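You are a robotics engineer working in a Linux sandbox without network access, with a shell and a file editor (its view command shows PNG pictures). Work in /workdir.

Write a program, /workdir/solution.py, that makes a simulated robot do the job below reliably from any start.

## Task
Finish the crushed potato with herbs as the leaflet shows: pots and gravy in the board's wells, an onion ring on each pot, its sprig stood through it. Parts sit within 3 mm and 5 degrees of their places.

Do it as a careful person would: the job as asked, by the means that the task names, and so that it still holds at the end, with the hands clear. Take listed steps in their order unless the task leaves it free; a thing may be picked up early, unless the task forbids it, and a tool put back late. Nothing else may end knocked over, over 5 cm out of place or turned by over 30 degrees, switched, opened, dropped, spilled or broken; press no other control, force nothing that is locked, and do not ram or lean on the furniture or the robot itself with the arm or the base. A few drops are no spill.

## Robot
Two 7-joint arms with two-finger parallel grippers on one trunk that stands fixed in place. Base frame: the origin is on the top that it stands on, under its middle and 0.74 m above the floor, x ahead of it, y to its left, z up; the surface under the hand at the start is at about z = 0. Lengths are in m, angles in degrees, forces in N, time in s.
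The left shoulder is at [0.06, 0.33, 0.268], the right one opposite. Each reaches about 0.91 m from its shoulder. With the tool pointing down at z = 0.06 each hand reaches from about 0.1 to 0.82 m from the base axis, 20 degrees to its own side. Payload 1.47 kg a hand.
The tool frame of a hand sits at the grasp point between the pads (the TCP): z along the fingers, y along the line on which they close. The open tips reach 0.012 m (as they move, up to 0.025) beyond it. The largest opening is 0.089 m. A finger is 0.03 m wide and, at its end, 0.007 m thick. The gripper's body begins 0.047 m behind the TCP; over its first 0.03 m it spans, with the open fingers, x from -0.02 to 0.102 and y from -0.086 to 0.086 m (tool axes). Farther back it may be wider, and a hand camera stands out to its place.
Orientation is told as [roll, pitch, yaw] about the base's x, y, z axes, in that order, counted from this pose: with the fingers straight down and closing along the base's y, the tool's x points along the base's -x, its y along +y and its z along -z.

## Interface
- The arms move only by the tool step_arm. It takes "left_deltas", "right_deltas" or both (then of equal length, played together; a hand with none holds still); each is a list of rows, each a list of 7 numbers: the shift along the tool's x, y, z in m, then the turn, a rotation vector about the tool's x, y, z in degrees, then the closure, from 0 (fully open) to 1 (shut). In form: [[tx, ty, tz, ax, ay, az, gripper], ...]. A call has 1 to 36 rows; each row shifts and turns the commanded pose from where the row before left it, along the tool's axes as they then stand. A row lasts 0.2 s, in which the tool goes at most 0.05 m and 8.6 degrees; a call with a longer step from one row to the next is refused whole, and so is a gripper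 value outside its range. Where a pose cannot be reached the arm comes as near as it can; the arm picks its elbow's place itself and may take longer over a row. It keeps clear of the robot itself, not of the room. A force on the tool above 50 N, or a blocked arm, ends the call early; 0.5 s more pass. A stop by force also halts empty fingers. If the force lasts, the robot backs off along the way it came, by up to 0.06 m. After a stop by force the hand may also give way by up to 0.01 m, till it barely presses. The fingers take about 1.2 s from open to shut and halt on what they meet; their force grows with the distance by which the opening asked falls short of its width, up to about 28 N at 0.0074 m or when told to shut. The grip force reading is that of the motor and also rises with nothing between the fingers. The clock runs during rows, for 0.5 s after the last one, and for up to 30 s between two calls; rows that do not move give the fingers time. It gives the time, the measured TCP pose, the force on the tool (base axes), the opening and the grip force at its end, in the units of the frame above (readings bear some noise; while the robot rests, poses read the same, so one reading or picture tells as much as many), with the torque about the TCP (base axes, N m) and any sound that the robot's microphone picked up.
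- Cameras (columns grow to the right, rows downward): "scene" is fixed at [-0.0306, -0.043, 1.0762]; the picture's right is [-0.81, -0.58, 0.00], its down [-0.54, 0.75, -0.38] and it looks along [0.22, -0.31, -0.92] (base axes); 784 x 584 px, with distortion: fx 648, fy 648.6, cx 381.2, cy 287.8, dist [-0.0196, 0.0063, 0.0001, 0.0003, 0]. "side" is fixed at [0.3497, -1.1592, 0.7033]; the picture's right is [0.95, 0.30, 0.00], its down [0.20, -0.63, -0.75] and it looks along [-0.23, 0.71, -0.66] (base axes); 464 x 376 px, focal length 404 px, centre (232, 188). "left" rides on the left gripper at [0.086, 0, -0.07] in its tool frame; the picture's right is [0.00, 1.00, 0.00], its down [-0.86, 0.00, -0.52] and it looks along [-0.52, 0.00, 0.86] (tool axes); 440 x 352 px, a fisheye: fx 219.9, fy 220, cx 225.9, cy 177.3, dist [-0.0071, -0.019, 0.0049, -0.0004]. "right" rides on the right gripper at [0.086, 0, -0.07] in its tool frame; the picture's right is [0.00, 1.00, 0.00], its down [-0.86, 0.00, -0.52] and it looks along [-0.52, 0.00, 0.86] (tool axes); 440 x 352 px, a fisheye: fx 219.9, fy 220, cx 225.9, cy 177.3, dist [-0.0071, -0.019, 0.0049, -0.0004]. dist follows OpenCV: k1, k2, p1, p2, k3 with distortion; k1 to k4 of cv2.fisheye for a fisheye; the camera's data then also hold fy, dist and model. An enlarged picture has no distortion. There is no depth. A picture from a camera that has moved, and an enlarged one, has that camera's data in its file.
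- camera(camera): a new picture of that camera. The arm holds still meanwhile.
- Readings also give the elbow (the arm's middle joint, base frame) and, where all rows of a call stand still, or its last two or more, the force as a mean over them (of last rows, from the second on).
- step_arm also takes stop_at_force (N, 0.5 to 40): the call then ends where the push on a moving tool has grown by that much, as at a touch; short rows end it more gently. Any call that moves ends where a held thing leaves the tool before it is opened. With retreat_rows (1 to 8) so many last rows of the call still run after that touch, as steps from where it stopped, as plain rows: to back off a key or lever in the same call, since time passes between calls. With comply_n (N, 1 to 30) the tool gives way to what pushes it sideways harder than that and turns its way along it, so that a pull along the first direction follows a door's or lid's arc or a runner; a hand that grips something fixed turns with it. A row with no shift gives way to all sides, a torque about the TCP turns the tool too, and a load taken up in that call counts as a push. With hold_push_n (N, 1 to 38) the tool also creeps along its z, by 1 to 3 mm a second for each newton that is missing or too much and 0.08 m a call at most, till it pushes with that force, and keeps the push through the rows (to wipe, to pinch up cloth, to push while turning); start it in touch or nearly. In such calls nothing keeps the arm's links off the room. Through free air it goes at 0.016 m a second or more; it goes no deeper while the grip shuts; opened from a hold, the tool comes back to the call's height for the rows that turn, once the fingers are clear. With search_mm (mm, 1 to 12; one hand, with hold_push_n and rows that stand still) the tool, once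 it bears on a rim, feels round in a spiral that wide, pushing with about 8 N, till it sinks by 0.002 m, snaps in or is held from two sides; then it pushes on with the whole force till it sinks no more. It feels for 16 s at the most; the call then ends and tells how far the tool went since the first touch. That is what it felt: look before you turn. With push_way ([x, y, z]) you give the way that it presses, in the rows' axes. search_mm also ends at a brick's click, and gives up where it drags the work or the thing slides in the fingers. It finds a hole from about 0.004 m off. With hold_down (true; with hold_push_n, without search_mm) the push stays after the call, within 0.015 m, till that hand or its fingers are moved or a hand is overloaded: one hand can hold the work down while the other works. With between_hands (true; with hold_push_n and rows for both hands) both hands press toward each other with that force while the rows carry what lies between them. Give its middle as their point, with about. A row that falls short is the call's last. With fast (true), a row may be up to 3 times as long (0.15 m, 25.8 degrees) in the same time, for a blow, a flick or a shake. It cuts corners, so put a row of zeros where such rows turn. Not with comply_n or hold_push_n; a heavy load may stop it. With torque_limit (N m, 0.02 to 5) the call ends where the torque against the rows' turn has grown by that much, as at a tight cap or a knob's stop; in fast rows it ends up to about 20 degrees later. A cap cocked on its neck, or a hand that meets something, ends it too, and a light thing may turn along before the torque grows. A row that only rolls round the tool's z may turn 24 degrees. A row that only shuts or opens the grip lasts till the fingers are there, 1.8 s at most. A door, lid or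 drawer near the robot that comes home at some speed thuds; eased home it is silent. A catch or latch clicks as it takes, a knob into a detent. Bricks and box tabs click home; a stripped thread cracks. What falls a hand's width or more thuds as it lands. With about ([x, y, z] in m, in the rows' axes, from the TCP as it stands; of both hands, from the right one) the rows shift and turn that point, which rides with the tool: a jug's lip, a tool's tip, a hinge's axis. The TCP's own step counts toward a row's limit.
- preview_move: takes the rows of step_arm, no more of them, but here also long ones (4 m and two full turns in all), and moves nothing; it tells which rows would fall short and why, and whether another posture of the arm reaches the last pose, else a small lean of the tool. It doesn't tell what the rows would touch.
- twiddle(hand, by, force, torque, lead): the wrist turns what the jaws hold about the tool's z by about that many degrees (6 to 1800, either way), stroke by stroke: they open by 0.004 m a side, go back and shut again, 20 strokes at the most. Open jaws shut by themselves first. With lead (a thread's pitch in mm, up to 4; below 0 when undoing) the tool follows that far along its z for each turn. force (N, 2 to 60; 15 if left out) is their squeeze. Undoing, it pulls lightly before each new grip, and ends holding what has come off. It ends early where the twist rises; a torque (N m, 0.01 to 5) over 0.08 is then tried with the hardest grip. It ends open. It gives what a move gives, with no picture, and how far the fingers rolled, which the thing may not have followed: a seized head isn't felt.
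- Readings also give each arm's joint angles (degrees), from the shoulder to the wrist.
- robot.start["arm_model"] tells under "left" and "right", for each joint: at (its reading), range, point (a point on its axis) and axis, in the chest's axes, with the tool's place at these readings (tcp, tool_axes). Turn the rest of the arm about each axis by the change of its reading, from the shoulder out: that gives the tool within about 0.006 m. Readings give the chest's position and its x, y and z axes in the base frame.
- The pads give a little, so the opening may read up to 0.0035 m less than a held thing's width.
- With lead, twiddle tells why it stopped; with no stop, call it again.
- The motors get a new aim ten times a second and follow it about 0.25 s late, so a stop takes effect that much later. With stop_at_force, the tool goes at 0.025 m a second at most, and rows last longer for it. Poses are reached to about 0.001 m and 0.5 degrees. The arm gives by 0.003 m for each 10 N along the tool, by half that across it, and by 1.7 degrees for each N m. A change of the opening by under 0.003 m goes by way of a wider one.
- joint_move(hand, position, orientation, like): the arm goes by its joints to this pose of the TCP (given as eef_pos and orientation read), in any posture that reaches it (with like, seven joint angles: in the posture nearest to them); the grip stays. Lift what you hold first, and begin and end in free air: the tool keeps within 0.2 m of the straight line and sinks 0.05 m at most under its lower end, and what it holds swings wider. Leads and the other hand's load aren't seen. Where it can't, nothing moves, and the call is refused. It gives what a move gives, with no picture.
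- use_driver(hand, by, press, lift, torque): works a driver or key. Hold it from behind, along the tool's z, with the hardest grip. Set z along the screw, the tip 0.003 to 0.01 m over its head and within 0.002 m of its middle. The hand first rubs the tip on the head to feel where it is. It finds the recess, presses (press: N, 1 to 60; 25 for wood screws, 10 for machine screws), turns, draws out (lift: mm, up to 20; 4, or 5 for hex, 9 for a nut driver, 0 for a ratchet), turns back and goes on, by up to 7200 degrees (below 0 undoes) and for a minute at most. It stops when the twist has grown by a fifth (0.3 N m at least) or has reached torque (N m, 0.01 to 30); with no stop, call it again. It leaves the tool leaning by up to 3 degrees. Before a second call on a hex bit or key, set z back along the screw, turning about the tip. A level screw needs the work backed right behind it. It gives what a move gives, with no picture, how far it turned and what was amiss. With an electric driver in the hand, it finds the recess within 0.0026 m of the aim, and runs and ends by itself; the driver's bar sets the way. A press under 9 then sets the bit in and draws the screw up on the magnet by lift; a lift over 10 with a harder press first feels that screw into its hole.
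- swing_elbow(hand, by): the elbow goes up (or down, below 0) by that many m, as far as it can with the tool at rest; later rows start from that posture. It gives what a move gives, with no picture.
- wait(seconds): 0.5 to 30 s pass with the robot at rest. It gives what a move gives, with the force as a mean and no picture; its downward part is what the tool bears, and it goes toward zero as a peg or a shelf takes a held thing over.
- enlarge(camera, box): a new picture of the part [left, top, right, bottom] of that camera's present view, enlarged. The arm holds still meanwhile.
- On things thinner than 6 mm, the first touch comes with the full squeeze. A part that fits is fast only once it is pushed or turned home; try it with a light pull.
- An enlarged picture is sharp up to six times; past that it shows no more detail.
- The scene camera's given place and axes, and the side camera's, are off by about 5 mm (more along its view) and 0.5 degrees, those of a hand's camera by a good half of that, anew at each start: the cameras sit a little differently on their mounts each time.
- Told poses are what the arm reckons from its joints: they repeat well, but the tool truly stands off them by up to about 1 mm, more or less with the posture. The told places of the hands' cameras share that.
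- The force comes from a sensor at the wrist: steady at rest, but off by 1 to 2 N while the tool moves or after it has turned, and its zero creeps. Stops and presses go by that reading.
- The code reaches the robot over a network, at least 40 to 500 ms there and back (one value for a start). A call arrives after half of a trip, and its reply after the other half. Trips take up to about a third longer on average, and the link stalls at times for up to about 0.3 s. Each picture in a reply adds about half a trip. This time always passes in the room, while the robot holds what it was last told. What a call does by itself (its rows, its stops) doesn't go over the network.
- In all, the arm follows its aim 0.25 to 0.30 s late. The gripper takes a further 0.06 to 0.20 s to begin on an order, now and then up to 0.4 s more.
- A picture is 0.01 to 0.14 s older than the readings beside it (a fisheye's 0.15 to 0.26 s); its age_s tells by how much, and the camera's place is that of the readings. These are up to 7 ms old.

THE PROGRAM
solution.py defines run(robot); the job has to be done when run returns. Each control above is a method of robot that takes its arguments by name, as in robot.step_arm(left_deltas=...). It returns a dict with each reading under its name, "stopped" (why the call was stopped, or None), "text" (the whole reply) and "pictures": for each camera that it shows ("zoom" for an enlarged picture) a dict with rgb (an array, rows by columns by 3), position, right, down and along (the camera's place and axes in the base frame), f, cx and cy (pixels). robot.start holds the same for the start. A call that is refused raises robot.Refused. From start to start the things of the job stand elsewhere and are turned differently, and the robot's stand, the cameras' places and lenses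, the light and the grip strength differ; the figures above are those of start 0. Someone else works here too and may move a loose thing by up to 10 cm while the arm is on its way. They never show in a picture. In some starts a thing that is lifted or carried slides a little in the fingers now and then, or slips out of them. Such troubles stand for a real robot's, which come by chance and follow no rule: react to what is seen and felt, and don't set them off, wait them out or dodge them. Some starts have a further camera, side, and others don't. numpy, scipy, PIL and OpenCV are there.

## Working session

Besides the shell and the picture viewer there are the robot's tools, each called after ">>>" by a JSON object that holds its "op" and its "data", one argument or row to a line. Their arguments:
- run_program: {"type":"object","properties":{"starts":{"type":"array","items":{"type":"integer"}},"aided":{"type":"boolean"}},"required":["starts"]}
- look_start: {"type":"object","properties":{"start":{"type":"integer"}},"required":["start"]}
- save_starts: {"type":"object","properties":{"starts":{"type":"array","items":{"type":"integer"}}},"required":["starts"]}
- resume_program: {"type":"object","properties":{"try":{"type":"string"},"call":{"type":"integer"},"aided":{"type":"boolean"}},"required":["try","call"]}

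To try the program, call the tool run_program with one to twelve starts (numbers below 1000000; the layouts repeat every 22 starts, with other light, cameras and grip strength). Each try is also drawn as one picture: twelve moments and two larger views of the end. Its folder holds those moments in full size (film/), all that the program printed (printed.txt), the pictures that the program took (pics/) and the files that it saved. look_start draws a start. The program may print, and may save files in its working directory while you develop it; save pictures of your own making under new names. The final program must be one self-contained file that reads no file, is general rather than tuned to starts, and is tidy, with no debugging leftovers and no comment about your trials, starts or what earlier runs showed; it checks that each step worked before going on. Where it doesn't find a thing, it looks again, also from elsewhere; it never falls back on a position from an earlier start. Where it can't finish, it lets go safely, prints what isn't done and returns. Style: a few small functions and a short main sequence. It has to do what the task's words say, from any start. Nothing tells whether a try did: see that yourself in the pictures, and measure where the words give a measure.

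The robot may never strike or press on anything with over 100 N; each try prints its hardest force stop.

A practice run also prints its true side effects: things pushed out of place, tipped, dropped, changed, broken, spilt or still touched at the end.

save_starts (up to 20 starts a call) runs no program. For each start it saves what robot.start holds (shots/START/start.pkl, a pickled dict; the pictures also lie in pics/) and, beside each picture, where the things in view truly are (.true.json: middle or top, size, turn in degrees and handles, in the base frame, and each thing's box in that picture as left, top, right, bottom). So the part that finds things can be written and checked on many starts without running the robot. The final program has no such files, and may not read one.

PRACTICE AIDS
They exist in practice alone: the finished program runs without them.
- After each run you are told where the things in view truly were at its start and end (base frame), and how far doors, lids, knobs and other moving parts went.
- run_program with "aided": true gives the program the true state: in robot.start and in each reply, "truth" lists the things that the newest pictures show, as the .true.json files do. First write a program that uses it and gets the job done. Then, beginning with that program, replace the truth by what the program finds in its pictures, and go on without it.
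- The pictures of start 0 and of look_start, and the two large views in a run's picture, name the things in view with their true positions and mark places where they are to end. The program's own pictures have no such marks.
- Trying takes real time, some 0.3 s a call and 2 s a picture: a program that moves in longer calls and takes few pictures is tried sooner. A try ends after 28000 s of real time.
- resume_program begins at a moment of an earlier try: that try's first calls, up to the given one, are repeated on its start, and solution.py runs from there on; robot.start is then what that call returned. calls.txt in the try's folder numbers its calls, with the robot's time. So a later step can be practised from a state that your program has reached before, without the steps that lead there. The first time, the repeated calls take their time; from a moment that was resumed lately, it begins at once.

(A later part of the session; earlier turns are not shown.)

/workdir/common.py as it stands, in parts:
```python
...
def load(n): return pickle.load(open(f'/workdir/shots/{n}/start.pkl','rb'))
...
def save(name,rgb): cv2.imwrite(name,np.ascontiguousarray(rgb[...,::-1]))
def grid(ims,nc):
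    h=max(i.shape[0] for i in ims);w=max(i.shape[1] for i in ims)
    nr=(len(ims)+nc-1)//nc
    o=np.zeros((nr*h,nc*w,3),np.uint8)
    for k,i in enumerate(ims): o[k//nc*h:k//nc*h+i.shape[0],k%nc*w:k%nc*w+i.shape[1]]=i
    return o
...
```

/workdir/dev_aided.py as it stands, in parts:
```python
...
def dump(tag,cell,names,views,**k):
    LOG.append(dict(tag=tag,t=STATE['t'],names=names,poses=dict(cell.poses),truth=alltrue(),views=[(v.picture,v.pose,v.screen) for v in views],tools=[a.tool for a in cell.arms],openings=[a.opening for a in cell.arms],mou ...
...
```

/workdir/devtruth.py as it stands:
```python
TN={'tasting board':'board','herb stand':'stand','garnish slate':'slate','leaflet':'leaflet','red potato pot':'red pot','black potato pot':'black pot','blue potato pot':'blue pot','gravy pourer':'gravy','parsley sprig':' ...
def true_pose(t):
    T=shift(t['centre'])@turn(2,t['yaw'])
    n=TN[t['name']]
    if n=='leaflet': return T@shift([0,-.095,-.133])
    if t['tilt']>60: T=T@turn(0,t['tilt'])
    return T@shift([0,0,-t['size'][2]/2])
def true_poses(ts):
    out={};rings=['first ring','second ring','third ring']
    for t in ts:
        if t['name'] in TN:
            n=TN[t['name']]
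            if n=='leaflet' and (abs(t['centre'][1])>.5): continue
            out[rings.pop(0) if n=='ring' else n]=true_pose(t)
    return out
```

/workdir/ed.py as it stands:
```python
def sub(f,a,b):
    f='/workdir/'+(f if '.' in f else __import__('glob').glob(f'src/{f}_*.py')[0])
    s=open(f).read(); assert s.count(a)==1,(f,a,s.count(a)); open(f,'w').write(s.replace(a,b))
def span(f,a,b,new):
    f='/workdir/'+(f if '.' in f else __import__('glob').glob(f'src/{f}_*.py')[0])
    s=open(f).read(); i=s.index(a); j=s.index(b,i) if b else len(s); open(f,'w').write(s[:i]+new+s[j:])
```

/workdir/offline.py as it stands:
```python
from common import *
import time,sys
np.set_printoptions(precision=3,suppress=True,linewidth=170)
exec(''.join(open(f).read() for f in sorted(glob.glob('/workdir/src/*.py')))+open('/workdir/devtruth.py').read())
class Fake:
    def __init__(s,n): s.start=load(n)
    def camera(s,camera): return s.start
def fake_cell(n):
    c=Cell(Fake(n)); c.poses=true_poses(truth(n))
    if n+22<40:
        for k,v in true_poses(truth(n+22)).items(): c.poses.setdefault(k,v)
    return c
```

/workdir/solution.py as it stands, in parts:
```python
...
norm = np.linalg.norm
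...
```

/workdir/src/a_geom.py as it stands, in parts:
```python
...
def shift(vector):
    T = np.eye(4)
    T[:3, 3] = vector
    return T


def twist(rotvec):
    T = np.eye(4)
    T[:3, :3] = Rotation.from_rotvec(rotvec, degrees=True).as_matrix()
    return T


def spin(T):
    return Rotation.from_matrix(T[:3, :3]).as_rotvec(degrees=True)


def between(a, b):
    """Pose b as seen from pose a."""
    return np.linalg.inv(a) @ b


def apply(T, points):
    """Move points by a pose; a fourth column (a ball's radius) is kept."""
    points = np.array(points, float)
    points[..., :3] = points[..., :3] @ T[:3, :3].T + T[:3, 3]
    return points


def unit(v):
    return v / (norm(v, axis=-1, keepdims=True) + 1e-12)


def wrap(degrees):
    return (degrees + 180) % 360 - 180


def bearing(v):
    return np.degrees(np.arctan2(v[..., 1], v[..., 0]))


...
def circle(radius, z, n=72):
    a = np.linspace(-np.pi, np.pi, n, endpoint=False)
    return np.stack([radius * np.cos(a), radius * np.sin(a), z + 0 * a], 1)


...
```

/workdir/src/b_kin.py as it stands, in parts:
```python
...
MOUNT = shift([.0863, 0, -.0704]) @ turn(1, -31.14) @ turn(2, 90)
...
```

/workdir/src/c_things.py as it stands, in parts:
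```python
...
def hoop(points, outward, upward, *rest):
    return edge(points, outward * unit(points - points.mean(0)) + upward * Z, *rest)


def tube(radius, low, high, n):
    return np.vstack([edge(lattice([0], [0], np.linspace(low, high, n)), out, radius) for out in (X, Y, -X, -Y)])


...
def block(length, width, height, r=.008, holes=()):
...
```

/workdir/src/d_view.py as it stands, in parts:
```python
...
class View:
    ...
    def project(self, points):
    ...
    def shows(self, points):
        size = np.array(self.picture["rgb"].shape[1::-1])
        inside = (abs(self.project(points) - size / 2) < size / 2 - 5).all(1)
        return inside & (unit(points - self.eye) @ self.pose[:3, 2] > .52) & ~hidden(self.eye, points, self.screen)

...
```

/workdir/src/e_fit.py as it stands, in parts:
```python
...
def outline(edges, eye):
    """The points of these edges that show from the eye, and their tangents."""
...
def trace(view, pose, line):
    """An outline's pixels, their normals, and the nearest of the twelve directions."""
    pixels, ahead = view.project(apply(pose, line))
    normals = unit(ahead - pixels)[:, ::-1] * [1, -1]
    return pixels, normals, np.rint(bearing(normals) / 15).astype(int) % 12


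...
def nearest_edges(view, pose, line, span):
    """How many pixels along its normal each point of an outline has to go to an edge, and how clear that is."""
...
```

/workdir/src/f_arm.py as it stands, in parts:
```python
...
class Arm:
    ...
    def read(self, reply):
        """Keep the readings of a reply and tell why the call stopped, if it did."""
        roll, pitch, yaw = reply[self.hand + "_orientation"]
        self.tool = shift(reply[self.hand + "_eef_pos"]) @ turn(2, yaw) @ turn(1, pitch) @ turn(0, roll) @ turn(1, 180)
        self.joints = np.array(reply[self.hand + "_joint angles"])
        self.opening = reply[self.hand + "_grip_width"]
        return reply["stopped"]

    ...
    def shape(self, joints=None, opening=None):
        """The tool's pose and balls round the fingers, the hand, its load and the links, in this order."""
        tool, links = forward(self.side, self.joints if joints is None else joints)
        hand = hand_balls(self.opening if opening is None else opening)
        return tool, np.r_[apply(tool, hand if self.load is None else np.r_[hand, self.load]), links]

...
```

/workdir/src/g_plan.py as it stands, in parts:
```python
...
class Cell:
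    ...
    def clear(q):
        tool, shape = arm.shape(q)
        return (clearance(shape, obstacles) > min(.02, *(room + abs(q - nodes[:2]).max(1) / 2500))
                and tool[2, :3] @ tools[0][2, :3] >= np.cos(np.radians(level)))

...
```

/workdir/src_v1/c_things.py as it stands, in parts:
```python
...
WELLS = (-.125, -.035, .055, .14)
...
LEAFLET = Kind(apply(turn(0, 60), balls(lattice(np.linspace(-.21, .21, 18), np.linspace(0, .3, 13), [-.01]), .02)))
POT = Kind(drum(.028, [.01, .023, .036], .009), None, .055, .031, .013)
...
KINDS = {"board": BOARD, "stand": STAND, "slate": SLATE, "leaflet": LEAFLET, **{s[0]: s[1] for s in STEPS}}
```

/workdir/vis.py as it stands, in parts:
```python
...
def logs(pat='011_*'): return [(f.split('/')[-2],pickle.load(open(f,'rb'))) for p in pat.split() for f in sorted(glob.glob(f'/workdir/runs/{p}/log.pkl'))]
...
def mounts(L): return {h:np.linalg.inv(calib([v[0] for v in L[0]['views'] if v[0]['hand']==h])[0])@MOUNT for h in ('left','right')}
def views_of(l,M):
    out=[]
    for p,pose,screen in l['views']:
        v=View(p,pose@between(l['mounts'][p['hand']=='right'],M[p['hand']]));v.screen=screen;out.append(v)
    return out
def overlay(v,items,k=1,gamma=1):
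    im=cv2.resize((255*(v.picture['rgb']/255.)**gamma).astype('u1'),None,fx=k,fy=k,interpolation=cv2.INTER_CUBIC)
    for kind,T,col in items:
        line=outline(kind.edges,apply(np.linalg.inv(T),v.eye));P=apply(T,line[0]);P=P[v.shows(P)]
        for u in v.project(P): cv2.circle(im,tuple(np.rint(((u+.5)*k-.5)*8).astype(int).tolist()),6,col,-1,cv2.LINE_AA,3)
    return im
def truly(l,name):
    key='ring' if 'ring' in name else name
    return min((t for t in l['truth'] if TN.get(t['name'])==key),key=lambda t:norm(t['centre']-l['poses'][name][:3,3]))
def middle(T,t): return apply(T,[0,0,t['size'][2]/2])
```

```bash
cd /workdir && cat >> vis.py <<'E'
def everything(pat='011_* 009_*'):
    MM=pickle.load(open('mounts.pkl','rb')) if os.path.exists('mounts.pkl') else {}
    for n,L in logs(pat):
        if n not in MM: MM[n]=mounts(L);pickle.dump(MM,open('mounts.pkl','wb'))
        for i,l in enumerate(L): yield n,i,l,MM[n]
def fitw(im,w=400,h=400):
    k=min(w/im.shape[1],h/im.shape[0]);return cv2.resize(im,None,fx=k,fy=k,interpolation=cv2.INTER_AREA)
def label(im,s): im=im.copy();cv2.putText(im,s,(3,14),0,.45,(0,0,0),3);cv2.putText(im,s,(3,14),0,.45,(255,255,0),1);return im
E
cat > t.py <<'E'
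exec(open('vis.py').read())
rng=np.random.default_rng(1)
ims=[]
for n,i,l,M in everything():
    if l['tag']!='inspect': continue
    name=l['names'][0];kind=KINDS[name]
    if sys.argv[1] not in name: continue
    t=truly(l,name);T0=true_pose(t);vs=views_of(l,M)
    T1=shift(rng.normal(size=3)*[.002,.002,0])@T0
    t0=time.time()
    T,q=fit(vs,kind,T1,T1,np.array([.003,.003,.0003,.1,.1,20 if kind.keyed else 1e-3]))
    e=1e3*(middle(T,t)-t['centre'])
    print(n,i,name,round(q,2),e.round(1),round(wrap(bearing(T[:,0])-t['yaw']),1),[v.slip.round(1) for v in vs],vs[0].picture['rgb'].shape,round(vs[0].picture['f']),round(time.time()-t0,1))
    ims.append(label(fitw(overlay(vs[0],[(kind,T,(0,255,0))])),f'{n} {i}'))
save('v/a.png',grid(ims[:12],4))
E
OMP_NUM_THREADS=1 python t.py pot
```

```text
011_start10 1 red pot 0.6 [ 0.5  0.2 -0.3] -0.0 [array([ 0.8, -1.5]), array([ 0.2, -2. ])] (440, 440, 3) 886 0.5
011_start10 6 black pot 0.61 [-0.6 -0.3 -0.3] -0.0 [array([ 2.2, -2.5]), array([ 1.9, -2.3])] (440, 440, 3) 877 0.5
011_start10 11 blue pot 0.53 [-0.5 -0.7 -0.2] 0.0 [array([-1.1,  0.5]), array([ 2.3, -3.2])] (440, 440, 3) 783 0.5
011_start10 14 blue pot 0.55 [-1.1 -0.9 -0.1] -0.0 [array([ 0.3, -2.1]), array([-0.3,  0.2])] (440, 440, 3) 782 0.5
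011_start13 1 red pot 0.66 [ 1.1  0.3 -0.4] -0.0 [array([ 2.4, -2.8]), array([-0.4, -3.7])] (440, 440, 3) 894 0.6
011_start13 6 black pot 0.49 [-0.2  0.2 -0.3] 0.0 [array([0., 0.]), array([0., 0.])] (440, 440, 3) 894 0.5
011_start13 11 blue pot 0.62 [ 0.6  0.3 -0.4] -0.0 [array([-0.6, -2.4]), array([ 1.3, -2.6])] (440, 440, 3) 877 0.5
011_start7 1 red pot 0.57 [-0.  -0.2 -0.4] -0.0 [array([ 0.3, -2.1]), array([ 0.2, -3.2])] (440, 440, 3) 905 0.5
011_start7 5 red pot 0.57 [ 0.2  0.3 -0.2] 0.0 [array([ 3.5, -1.7]), array([-2.1, -4.5])] (440, 440, 3) 905 0.5
011_start7 10 black pot 0.64 [ 0.8  0.2 -0.2] -0.0 [array([ 1.7, -1. ]), array([-1.2, -3.1])] (440, 440, 3) 877 0.5
011_start7 15 blue pot 0.47 [ 0.5 -1.1 -0.1] -0.0 [array([0., 0.]), array([0., 0.])] (440, 440, 3) 809 0.4
011_start9 1 red pot 0.6 [ 1.2  0.8 -0.2] -0.0 [array([-2.2, -3.3]), array([ 3.7, -2.2])] (440, 440, 3) 983 0.5
011_start9 6 black pot 0.65 [ 1.5  0.7 -0.2] 0.0 [array([ 2., -4.]), array([-1.3, -0.9])] (440, 440, 3) 782 0.5
011_start9 11 blue pot 0.69 [ 1.3 -0.6 -0.1] -0.0 [array([-1. , -1.9]), array([ 0.8, -2.4])] (440, 440, 3) 886 0.5
009_start2 1 red pot 0.66 [-1.  -1.2 -0.5] 0.0 [array([ 0.5, -1.8]), array([ 1.5, -3.2])] (440, 440, 3) 914 0.5
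009_start2 6 black pot 0.63 [ 0.9 -1.  -0.3] -0.0 [array([ 6.6, -2.4]), array([-0.7, -6.4])] (440, 440, 3) 894 0.5
009_start2 11 blue pot 0.51 [ 0.2  0.  -0.2] -0.0 [array([2.2, 2.5]), array([-2. , -0.5])] (440, 440, 3) 893 0.5
009_start2 12 blue pot 0.51 [-0.7  1.2 -0.1] 0.0 [array([ 0.4, -1.2]), array([0.3, 1. ])] (440, 440, 3) 883 0.5
009_start2 13 blue pot 0.51 [ 0.4  0.5 -0.1] 0.0 [array([ 1.2, -2.6]), array([-0.5,  2.5])] (440, 440, 3) 883 0.5
009_start2 14 blue pot 0.46 [ 0.6 -0.4  0. ] 0.0 [array([0., 0.]), array([0., 0.])] (440, 440, 3) 892 0.5
009_start5 1 red pot 0.6 [ 0.5  0.7 -0.3] 0.0 [array([-1.5, -1.4]), array([ 1.4, -1.5])] (440, 440, 3) 884 0.5
009_start5 6 black pot 0.65 [ 0.1 -0.2 -0.4] 0.0 [array([ 1.4, -2.9]), array([ 1.5, -2.3])] (440, 440, 3) 913 0.5
009_start5 8 black pot 0.65 [-0.5  0.1 -0.2] -0.0 [array([ 1.9, -2.5]), array([ 1.1, -2.5])] (440, 440, 3) 914 0.5
009_start5 11 black pot 0.65 [ 0.1  0.2 -0.3] -0.0 [array([ 2.3, -2.9]), array([-0.2, -2.7])] (440, 440, 3) 913 0.5
009_start5 14 black pot 0.62 [ 0.6  0.7 -0. ] 0.0 [array([0.6, 1.1]), array([-0.7, -1.4])] (440, 440, 3) 876 0.5
009_start5 19 blue pot 0.62 [-0.   0.9 -0.4] -0.0 [array([ 1.8, -2.6]), array([-0.5, -2.5])] (440, 440, 3) 925 0.5
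009_start5 22 blue pot 0.64 [-0.6  0.  -0.4] -0.0 [array([ 1.9, -2.1]), array([ 0.6, -2.6])] (440, 440, 3) 903 0.5
009_start5 25 blue pot 0.62 [ 0.2 -0.  -0.5] -0.0 [array([ 2.3, -3.2]), array([ 0.4, -2.8])] (440, 440, 3) 895 0.5
009_start5 28 blue pot 0.62 [ 0.1  0.5 -0.4] -0.0 [array([ 3.4, -2. ]), array([-0.4, -2.3])] (440, 440, 3) 896 0.5
```

View /workdir/v/a.png

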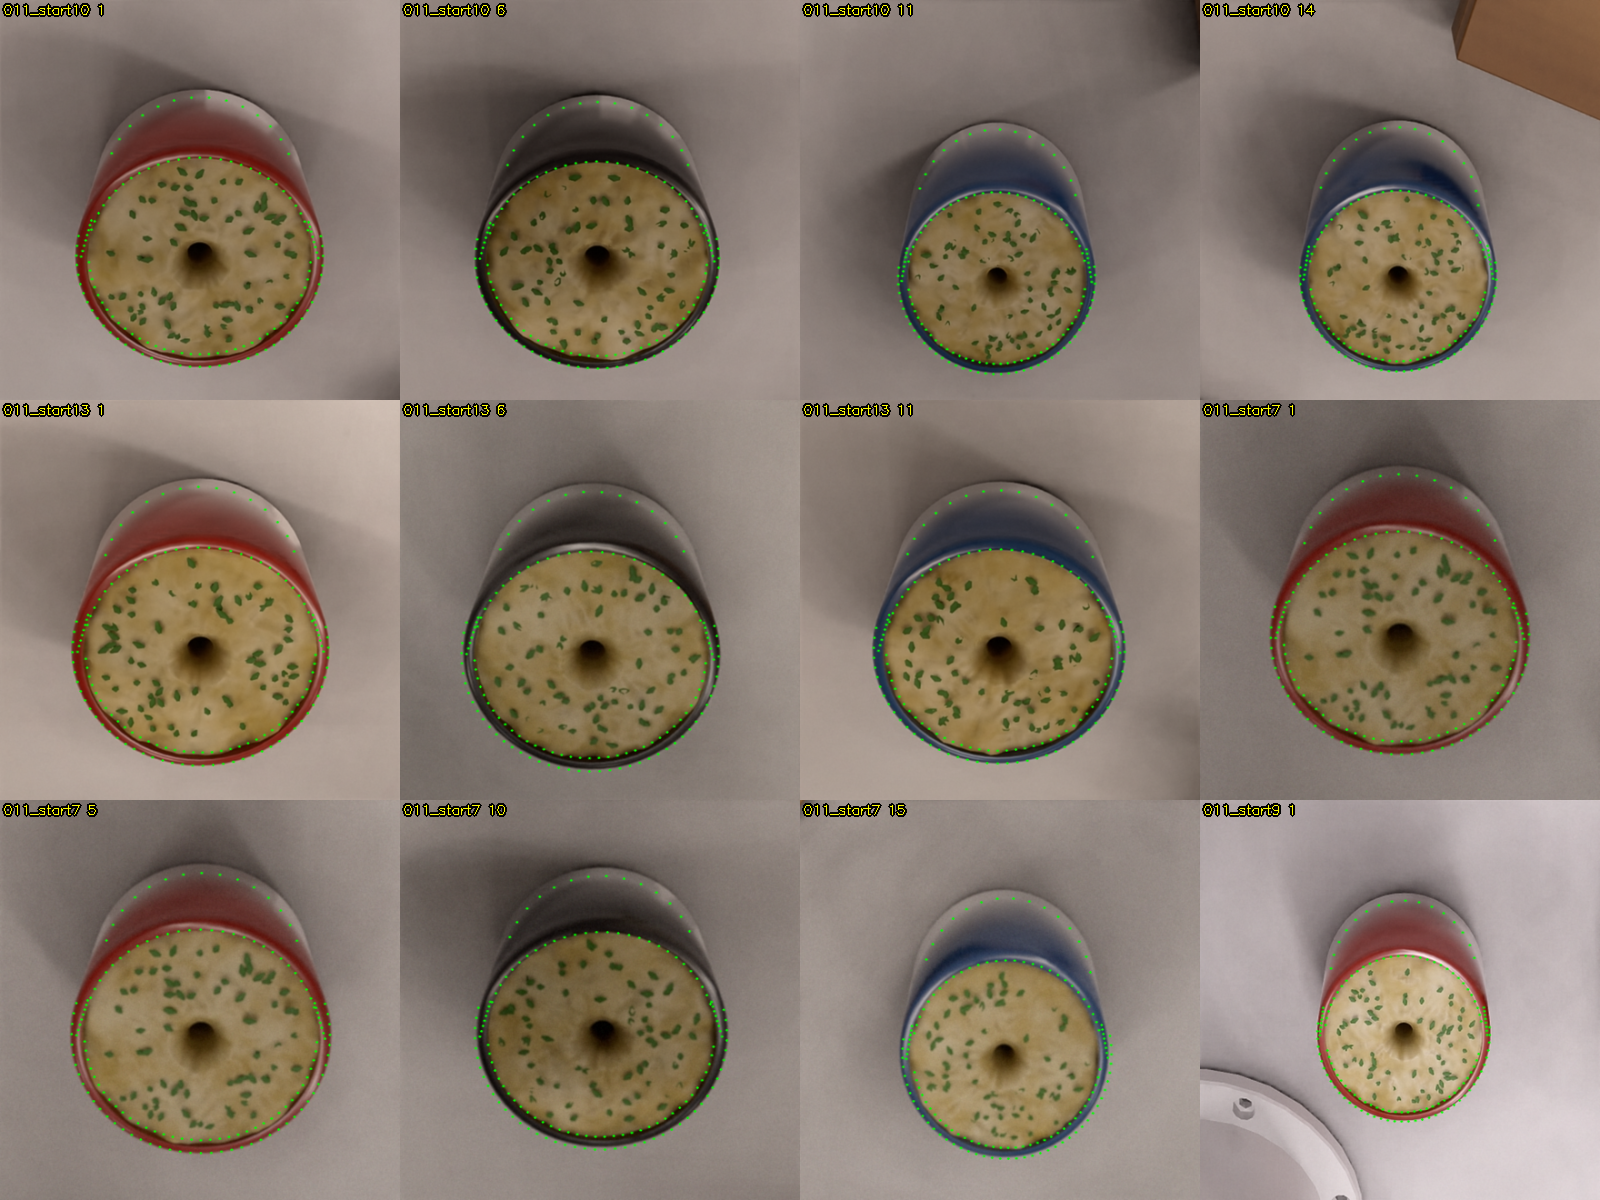

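```bash
cd /workdir && cat > shape.py <<'E'
exec(open('vis.py').read())
def tune(samples,build,th,prior,rounds=5,cam=False,span=3):
    """samples: (views,pose,frame,doubt). returns tuned th (mm) and camera bias in tool axes"""
    th=np.array(th,float);th0=th.copy();cb=np.zeros(3);nt=len(th)
    base=[[v.pose.copy() for v in s[0]] for s in samples]
    for it in range(rounds):
        kind=build(th*1e-3);H=np.diag(np.r_[1/np.array(prior*np.ones(nt))**2,[1e-2 if cam else 1e9]*3]);g=-H@np.r_[th-th0,cb];qs=[];out=[]
        kinds=[build((th+d*.01)*1e-3) for d in np.eye(nt)]
        hit=np.zeros((len(kind.edges),3))
        gid=np.concatenate([[k]*len(e) for k,e in enumerate(kind.edges)])
        for (vs,T1,F,doubt),ps in zip(samples,base):
            for v,p in zip(vs,ps): v.slip=np.zeros(2);v.slack=.0007;v.pose=p@shift(MOUNT[:3,:3].T@cb*1e-3);v.eye=v.pose[:3,3]
            T,q=fit(vs,kind,T1,F,doubt);qs.append(q);out.append(T)
            if q<=SEEN: continue
            m=6+2*len(vs);D=between(F,T@between(T1,F));x0=np.r_[D[:3,3],spin(D)]/doubt
            A=[np.c_[np.eye(m),np.zeros((m,nt+3))]];b=[np.zeros(m)];b[0][:6]=-x0
            for i,v in enumerate(vs):
                sc=v.picture['f']/((F[:3,3]-v.eye)@v.pose[:3,2]);b[0][6+2*i:8+2*i]=-v.slip/(.0007*sc)
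                eye=apply(np.linalg.inv(T),v.eye);E=np.vstack(kind.edges);ac=unit(np.cross(E[:,3:6],eye-E[:,:3]));fc=(np.cross(ac,E[:,3:6])*E[:,6:9]).sum(1);ok=(fc>=E[:,10])&(fc<=E[:,11])
                def ol(k): E=np.vstack(k.edges)[ok];E[:,10:]=-2,2;return outline([E],eye)
                line=ol(kind);sh=v.shows(apply(T,line[0]));line=line[:,sh];noise=np.hypot(.5,kind.rough*sc)
                if sh.sum()<5: continue
                px,nr,_=trace(v,T,line);miss,clear=nearest_edges(v,T,line,span*noise);J=np.zeros((len(miss),m+nt+3))
                d=lambda P:((v.project(P)-px)*nr).sum(1)*100
                for k,dx in enumerate(np.eye(6)*.01*doubt): J[:,k]=d(apply(F@shift(dx[:3])@twist(dx[3:])@between(F,T),line[0]))
                J[:,6+2*i:8+2*i]=nr*.0007*sc
                for k in range(nt): J[:,m+k]=d(apply(T,ol(kinds[k])[0,sh]))
                for k in range(3): J[:,m+nt+k]=d(apply(T,line[0])-v.pose[:3,:3]@MOUNT[k,:3]*1e-5)
                w=.5*clear/np.hypot(noise,2*miss**2/(span*noise)/span);A.append(J*w[:,None]);b.append(miss*w)
                for k in range(len(hit)): s=gid[ok][sh]==k;hit[k]+=s.sum(),((abs(miss)<1.5*noise)&(clear>.5))[s].sum(),clear[s].sum()
            A=np.vstack(A);b=np.concatenate(b);Q=np.linalg.qr(A[:,:m])[0];B=A[:,m:]-Q@(Q.T@A[:,m:]);H+=B.T@B;g+=B.T@b
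        d=np.linalg.solve(H,g);th+=d[:nt];cb+=d[nt:]
        print(np.round(np.percentile(qs,[0,10,50]),2),th.round(2),cb.round(2),'hit',(hit[:,1]/(hit[:,0]+1e-9)).round(2),flush=True)
    return th,out,kind
def show(samples,out,kind,f='v/a.png',n=12,nc=4,w=400,k=1):
    idx=np.linspace(0,len(samples)-1,n).astype(int)
    save(f,grid([label(fitw(overlay(samples[j][0][-1],[(kind,out[j],(0,255,0))],k),w,w),str(j)) for j in idx],nc))
E
cat > t.py <<'E'
exec(open('shape.py').read())
SEEN=.3
S=[]
for n,i,l,M in everything():
    if l['tag']=='inspect' and 'pot' in l['names'][0]:
        t=truly(l,l['names'][0]);T=true_pose(t);S.append((views_of(l,M),T,T,np.array([.0007,.0007,.0005,.1,.1,1e-3])))
print(t)
def build(p): return replace(POT,edges=[hoop(circle(p[0],p[1]),1,1,.0012),hoop(circle(p[2],p[1]),-1,1,.0012),hoop(circle(p[3],p[4]),-1,1,0,(.8,1)),hoop(circle(p[5],p[6],36),1,-1,.001),tube(p[7],.01,.04,8)])
th,out,kind=tune(S,build,[26.8,43.8,26.8,25.4,42.5,26.5,1,28],1,cam=True,rounds=6)
show(S,out,kind,n=6,nc=3,w=600,k=2)
E
OMP_NUM_THREADS=1 python t.py
```

```text
{'name': 'blue potato pot', 'centre': [0.241, -0.002, 0.023], 'size': [0.056, 0.056, 0.045], 'yaw': -162.0, 'tilt': 0, 'foot_top_z': [0.0, 0.045]}
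[0.54 0.55 0.6 ] [26.65 42.84 26.65 25.42 42.04 26.94  1.11 27.93] [-0.62 -0.27  0.99] hit [0.95 0.85 0.2  0.3  0.39]
[0.66 0.69 0.76] [26.59 42.75 26.55 25.58 41.96 26.99  1.25 27.92] [-0.81 -0.34  1.37] hit [0.98 0.88 0.47 0.96 0.37]
[0.7  0.74 0.81] [26.57 42.78 26.52 25.78 41.83 26.97  1.29 27.95] [-0.87 -0.36  1.44] hit [0.98 0.87 0.64 0.99 0.38]
[0.74 0.77 0.84] [26.56 42.81 26.5  25.88 41.8  26.95  1.32 27.99] [-0.9  -0.37  1.49] hit [0.99 0.88 0.72 0.99 0.4 ]
[0.75 0.81 0.85] [26.55 42.84 26.49 25.92 41.87 26.94  1.36 28.03] [-0.92 -0.37  1.5 ] hit [0.99 0.88 0.74 0.99 0.43]
[0.77 0.81 0.86] [26.55 42.86 26.49 25.91 41.98 26.94  1.38 28.07] [-0.94 -0.37  1.5 ] hit [0.99 0.88 0.75 0.99 0.46]
```

View /workdir/v/a.png

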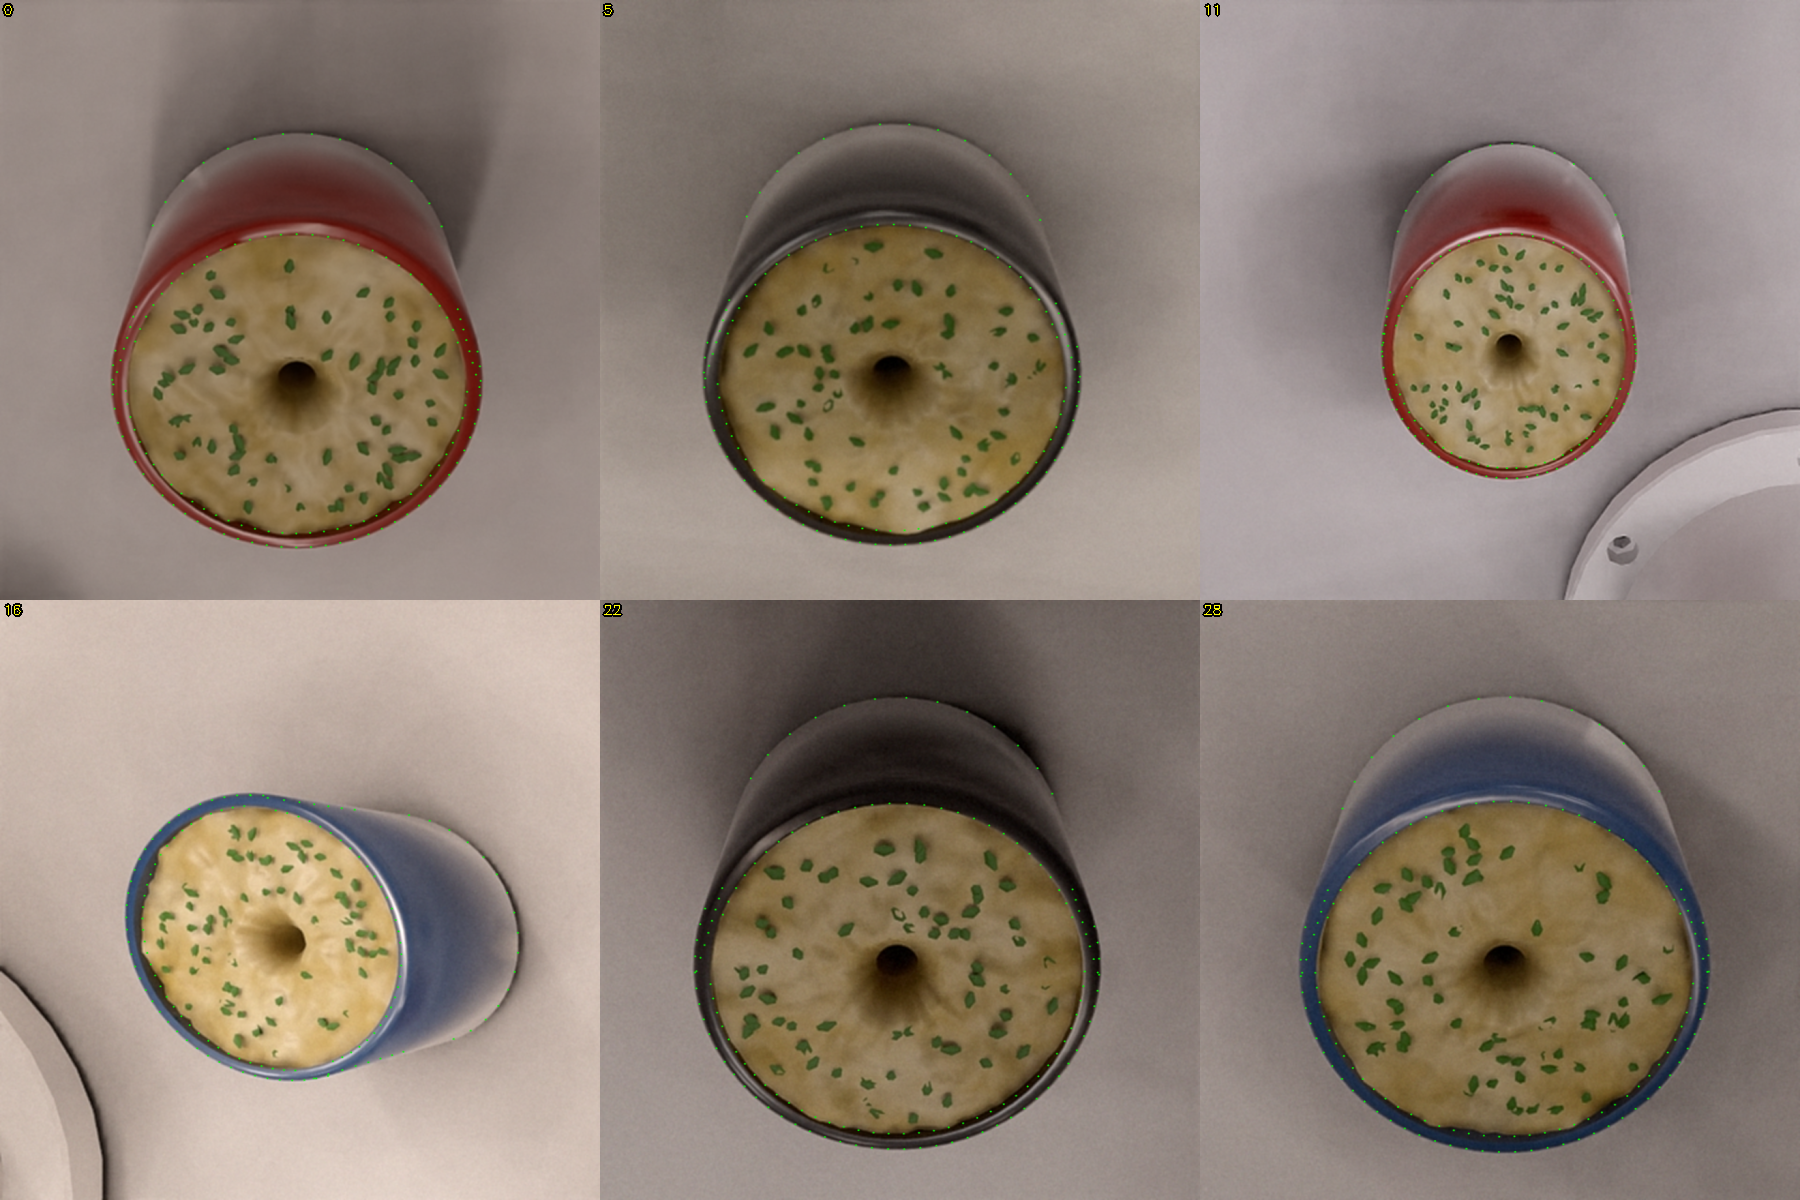

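```bash
cd /workdir && python - <<'E'
from ed import *
sub('devtruth.py',"    if t['tilt']>60:","    if t['tilt']<1: T[2,3]=t['foot_top_z'][0];return T\n    if t['tilt']>60:")
E
cat > t.py <<'E'
exec(open('shape.py').read())
SEEN=.3
S=[]
for n,i,l,M in everything():
    if l['tag'] in('survey','resurvey') and i<25:
        T=true_pose(truly(l,'board'))
        vs=[v for v in views_of(l,M)]
        for v in vs: v.screen=np.r_[v.screen,apply(l['poses']['leaflet'] if l['poses'] else shift([9,9,9]),LEAFLET.body)]
        S.append((vs,T,T,np.array([.001,.001,.0002,.05,.05,.5]))) if i==0 else 0
    if l['tag']=='inspect': p=l['views'][0][0]
print({k:v for k,v in p.items() if k!='rgb'},p['rgb'].shape)
def build(p): return block(p[0],p[1],p[2],holes=zip(WELLS,(p[3],p[3],p[3],p[4])))
th,out,kind=tune(S,build,[360,120,30,29.5,23.8],1,cam=True,rounds=4)
for s,T in zip(S,out): print((1e3*(T-s[1])[:3,3]).round(1),[v.slip.round(1).tolist() for v in s[0]])
save('v/a.png',grid([overlay(v,[(kind,out[2],(0,255,0))],2) for v in S[2][0][1:4]+S[2][0][5:]],3))
E
python - <<'E'
s=open('/workdir/vis.py').read()
s=s.replace("key=lambda t:norm(t['centre']-l['poses'][name][:3,3]))","key=lambda t:norm(t['centre']-l['poses'].get(name,np.eye(4))[:3,3]))")
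open('/workdir/vis.py','w').write(s)
E
OMP_NUM_THREADS=1 python t.py
```

```text
{'position': array([ 0.326, -0.78 ,  0.12 ]), 'right': array([-0.985,  0.172,  0.001]), 'down': array([0.056, 0.321, 0.946]), 'along': array([ 0.162,  0.932, -0.325]), 'f': 614.3, 'cx': 223.9, 'cy': 214.4, 'age_s': 0.156, 'hand': 'right'} (440, 440, 3)
[0.61 0.62 0.71] [359.06 119.02  25.35  29.3   23.63] [-2.89  0.78  3.81] hit [0.69 0.56 0.65 0.75 0.13 0.41 0.1  0.42 0.8  0.78 0.75 0.77]
[0.71 0.72 0.8 ] [358.86 118.88  23.81  29.26  23.6 ] [-3.25  0.91  5.32] hit [0.77 0.62 0.83 0.79 0.7  0.95 0.73 0.84 0.82 0.79 0.78 0.8 ]
[0.74 0.74 0.8 ] [358.84 118.86  23.69  29.26  23.6 ] [-3.25  0.92  5.43] hit [0.77 0.63 0.83 0.79 0.82 0.96 0.8  0.91 0.82 0.79 0.78 0.8 ]
[0.74 0.74 0.8 ] [358.84 118.85  23.68  29.26  23.6 ] [-3.25  0.92  5.43] hit [0.77 0.63 0.83 0.79 0.82 0.96 0.79 0.91 0.81 0.79 0.78 0.8 ]
[-1.6 -0.6 -0.1] [[0.0, -0.1], [0.8, 0.6], [0.1, 0.4], [0.2, 0.0], [0.0, 0.0], [0.2, -0.5], [-0.1, -0.1], [-0.1, 0.0]]
[ 0.2 -0.3 -0.1] [[-0.0, -0.1], [0.5, -0.2], [-0.2, 0.3], [-0.1, -0.4], [0.0, 0.0], [0.1, 0.3], [0.3, -0.1], [0.2, 0.2]]
[ 0.3 -0.5 -0. ] [[0.1, -0.0], [0.6, -0.4], [0.3, -0.1], [0.9, -0.1], [0.0, 0.0], [-0.6, 0.0], [-0.1, -0.2], [-0.6, -0.7]]
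[ 0.8 -0.   0.1] [[0.0, -0.1], [0.9, -0.5], [0.4, -0.0], [0.4, 0.0], [0.0, 0.0], [-0.6, -0.2], [-0.2, 0.3], [-0.3, -0.1]]
[-1.1 -0.7  0.1] [[0.0, 0.0], [0.7, -0.7], [0.6, -0.4], [0.4, -0.1], [-0.1, -0.1], [-0.8, 0.6], [-0.5, 0.8], [-0.0, 0.8]]
[-1.4  0.3  0. ] [[-0.0, -0.0], [0.2, 0.1], [-0.1, 0.1], [-0.4, 0.3], [-0.5, 0.2], [-0.1, 0.1], [-0.3, 0.1], [-0.1, 0.3]]
```

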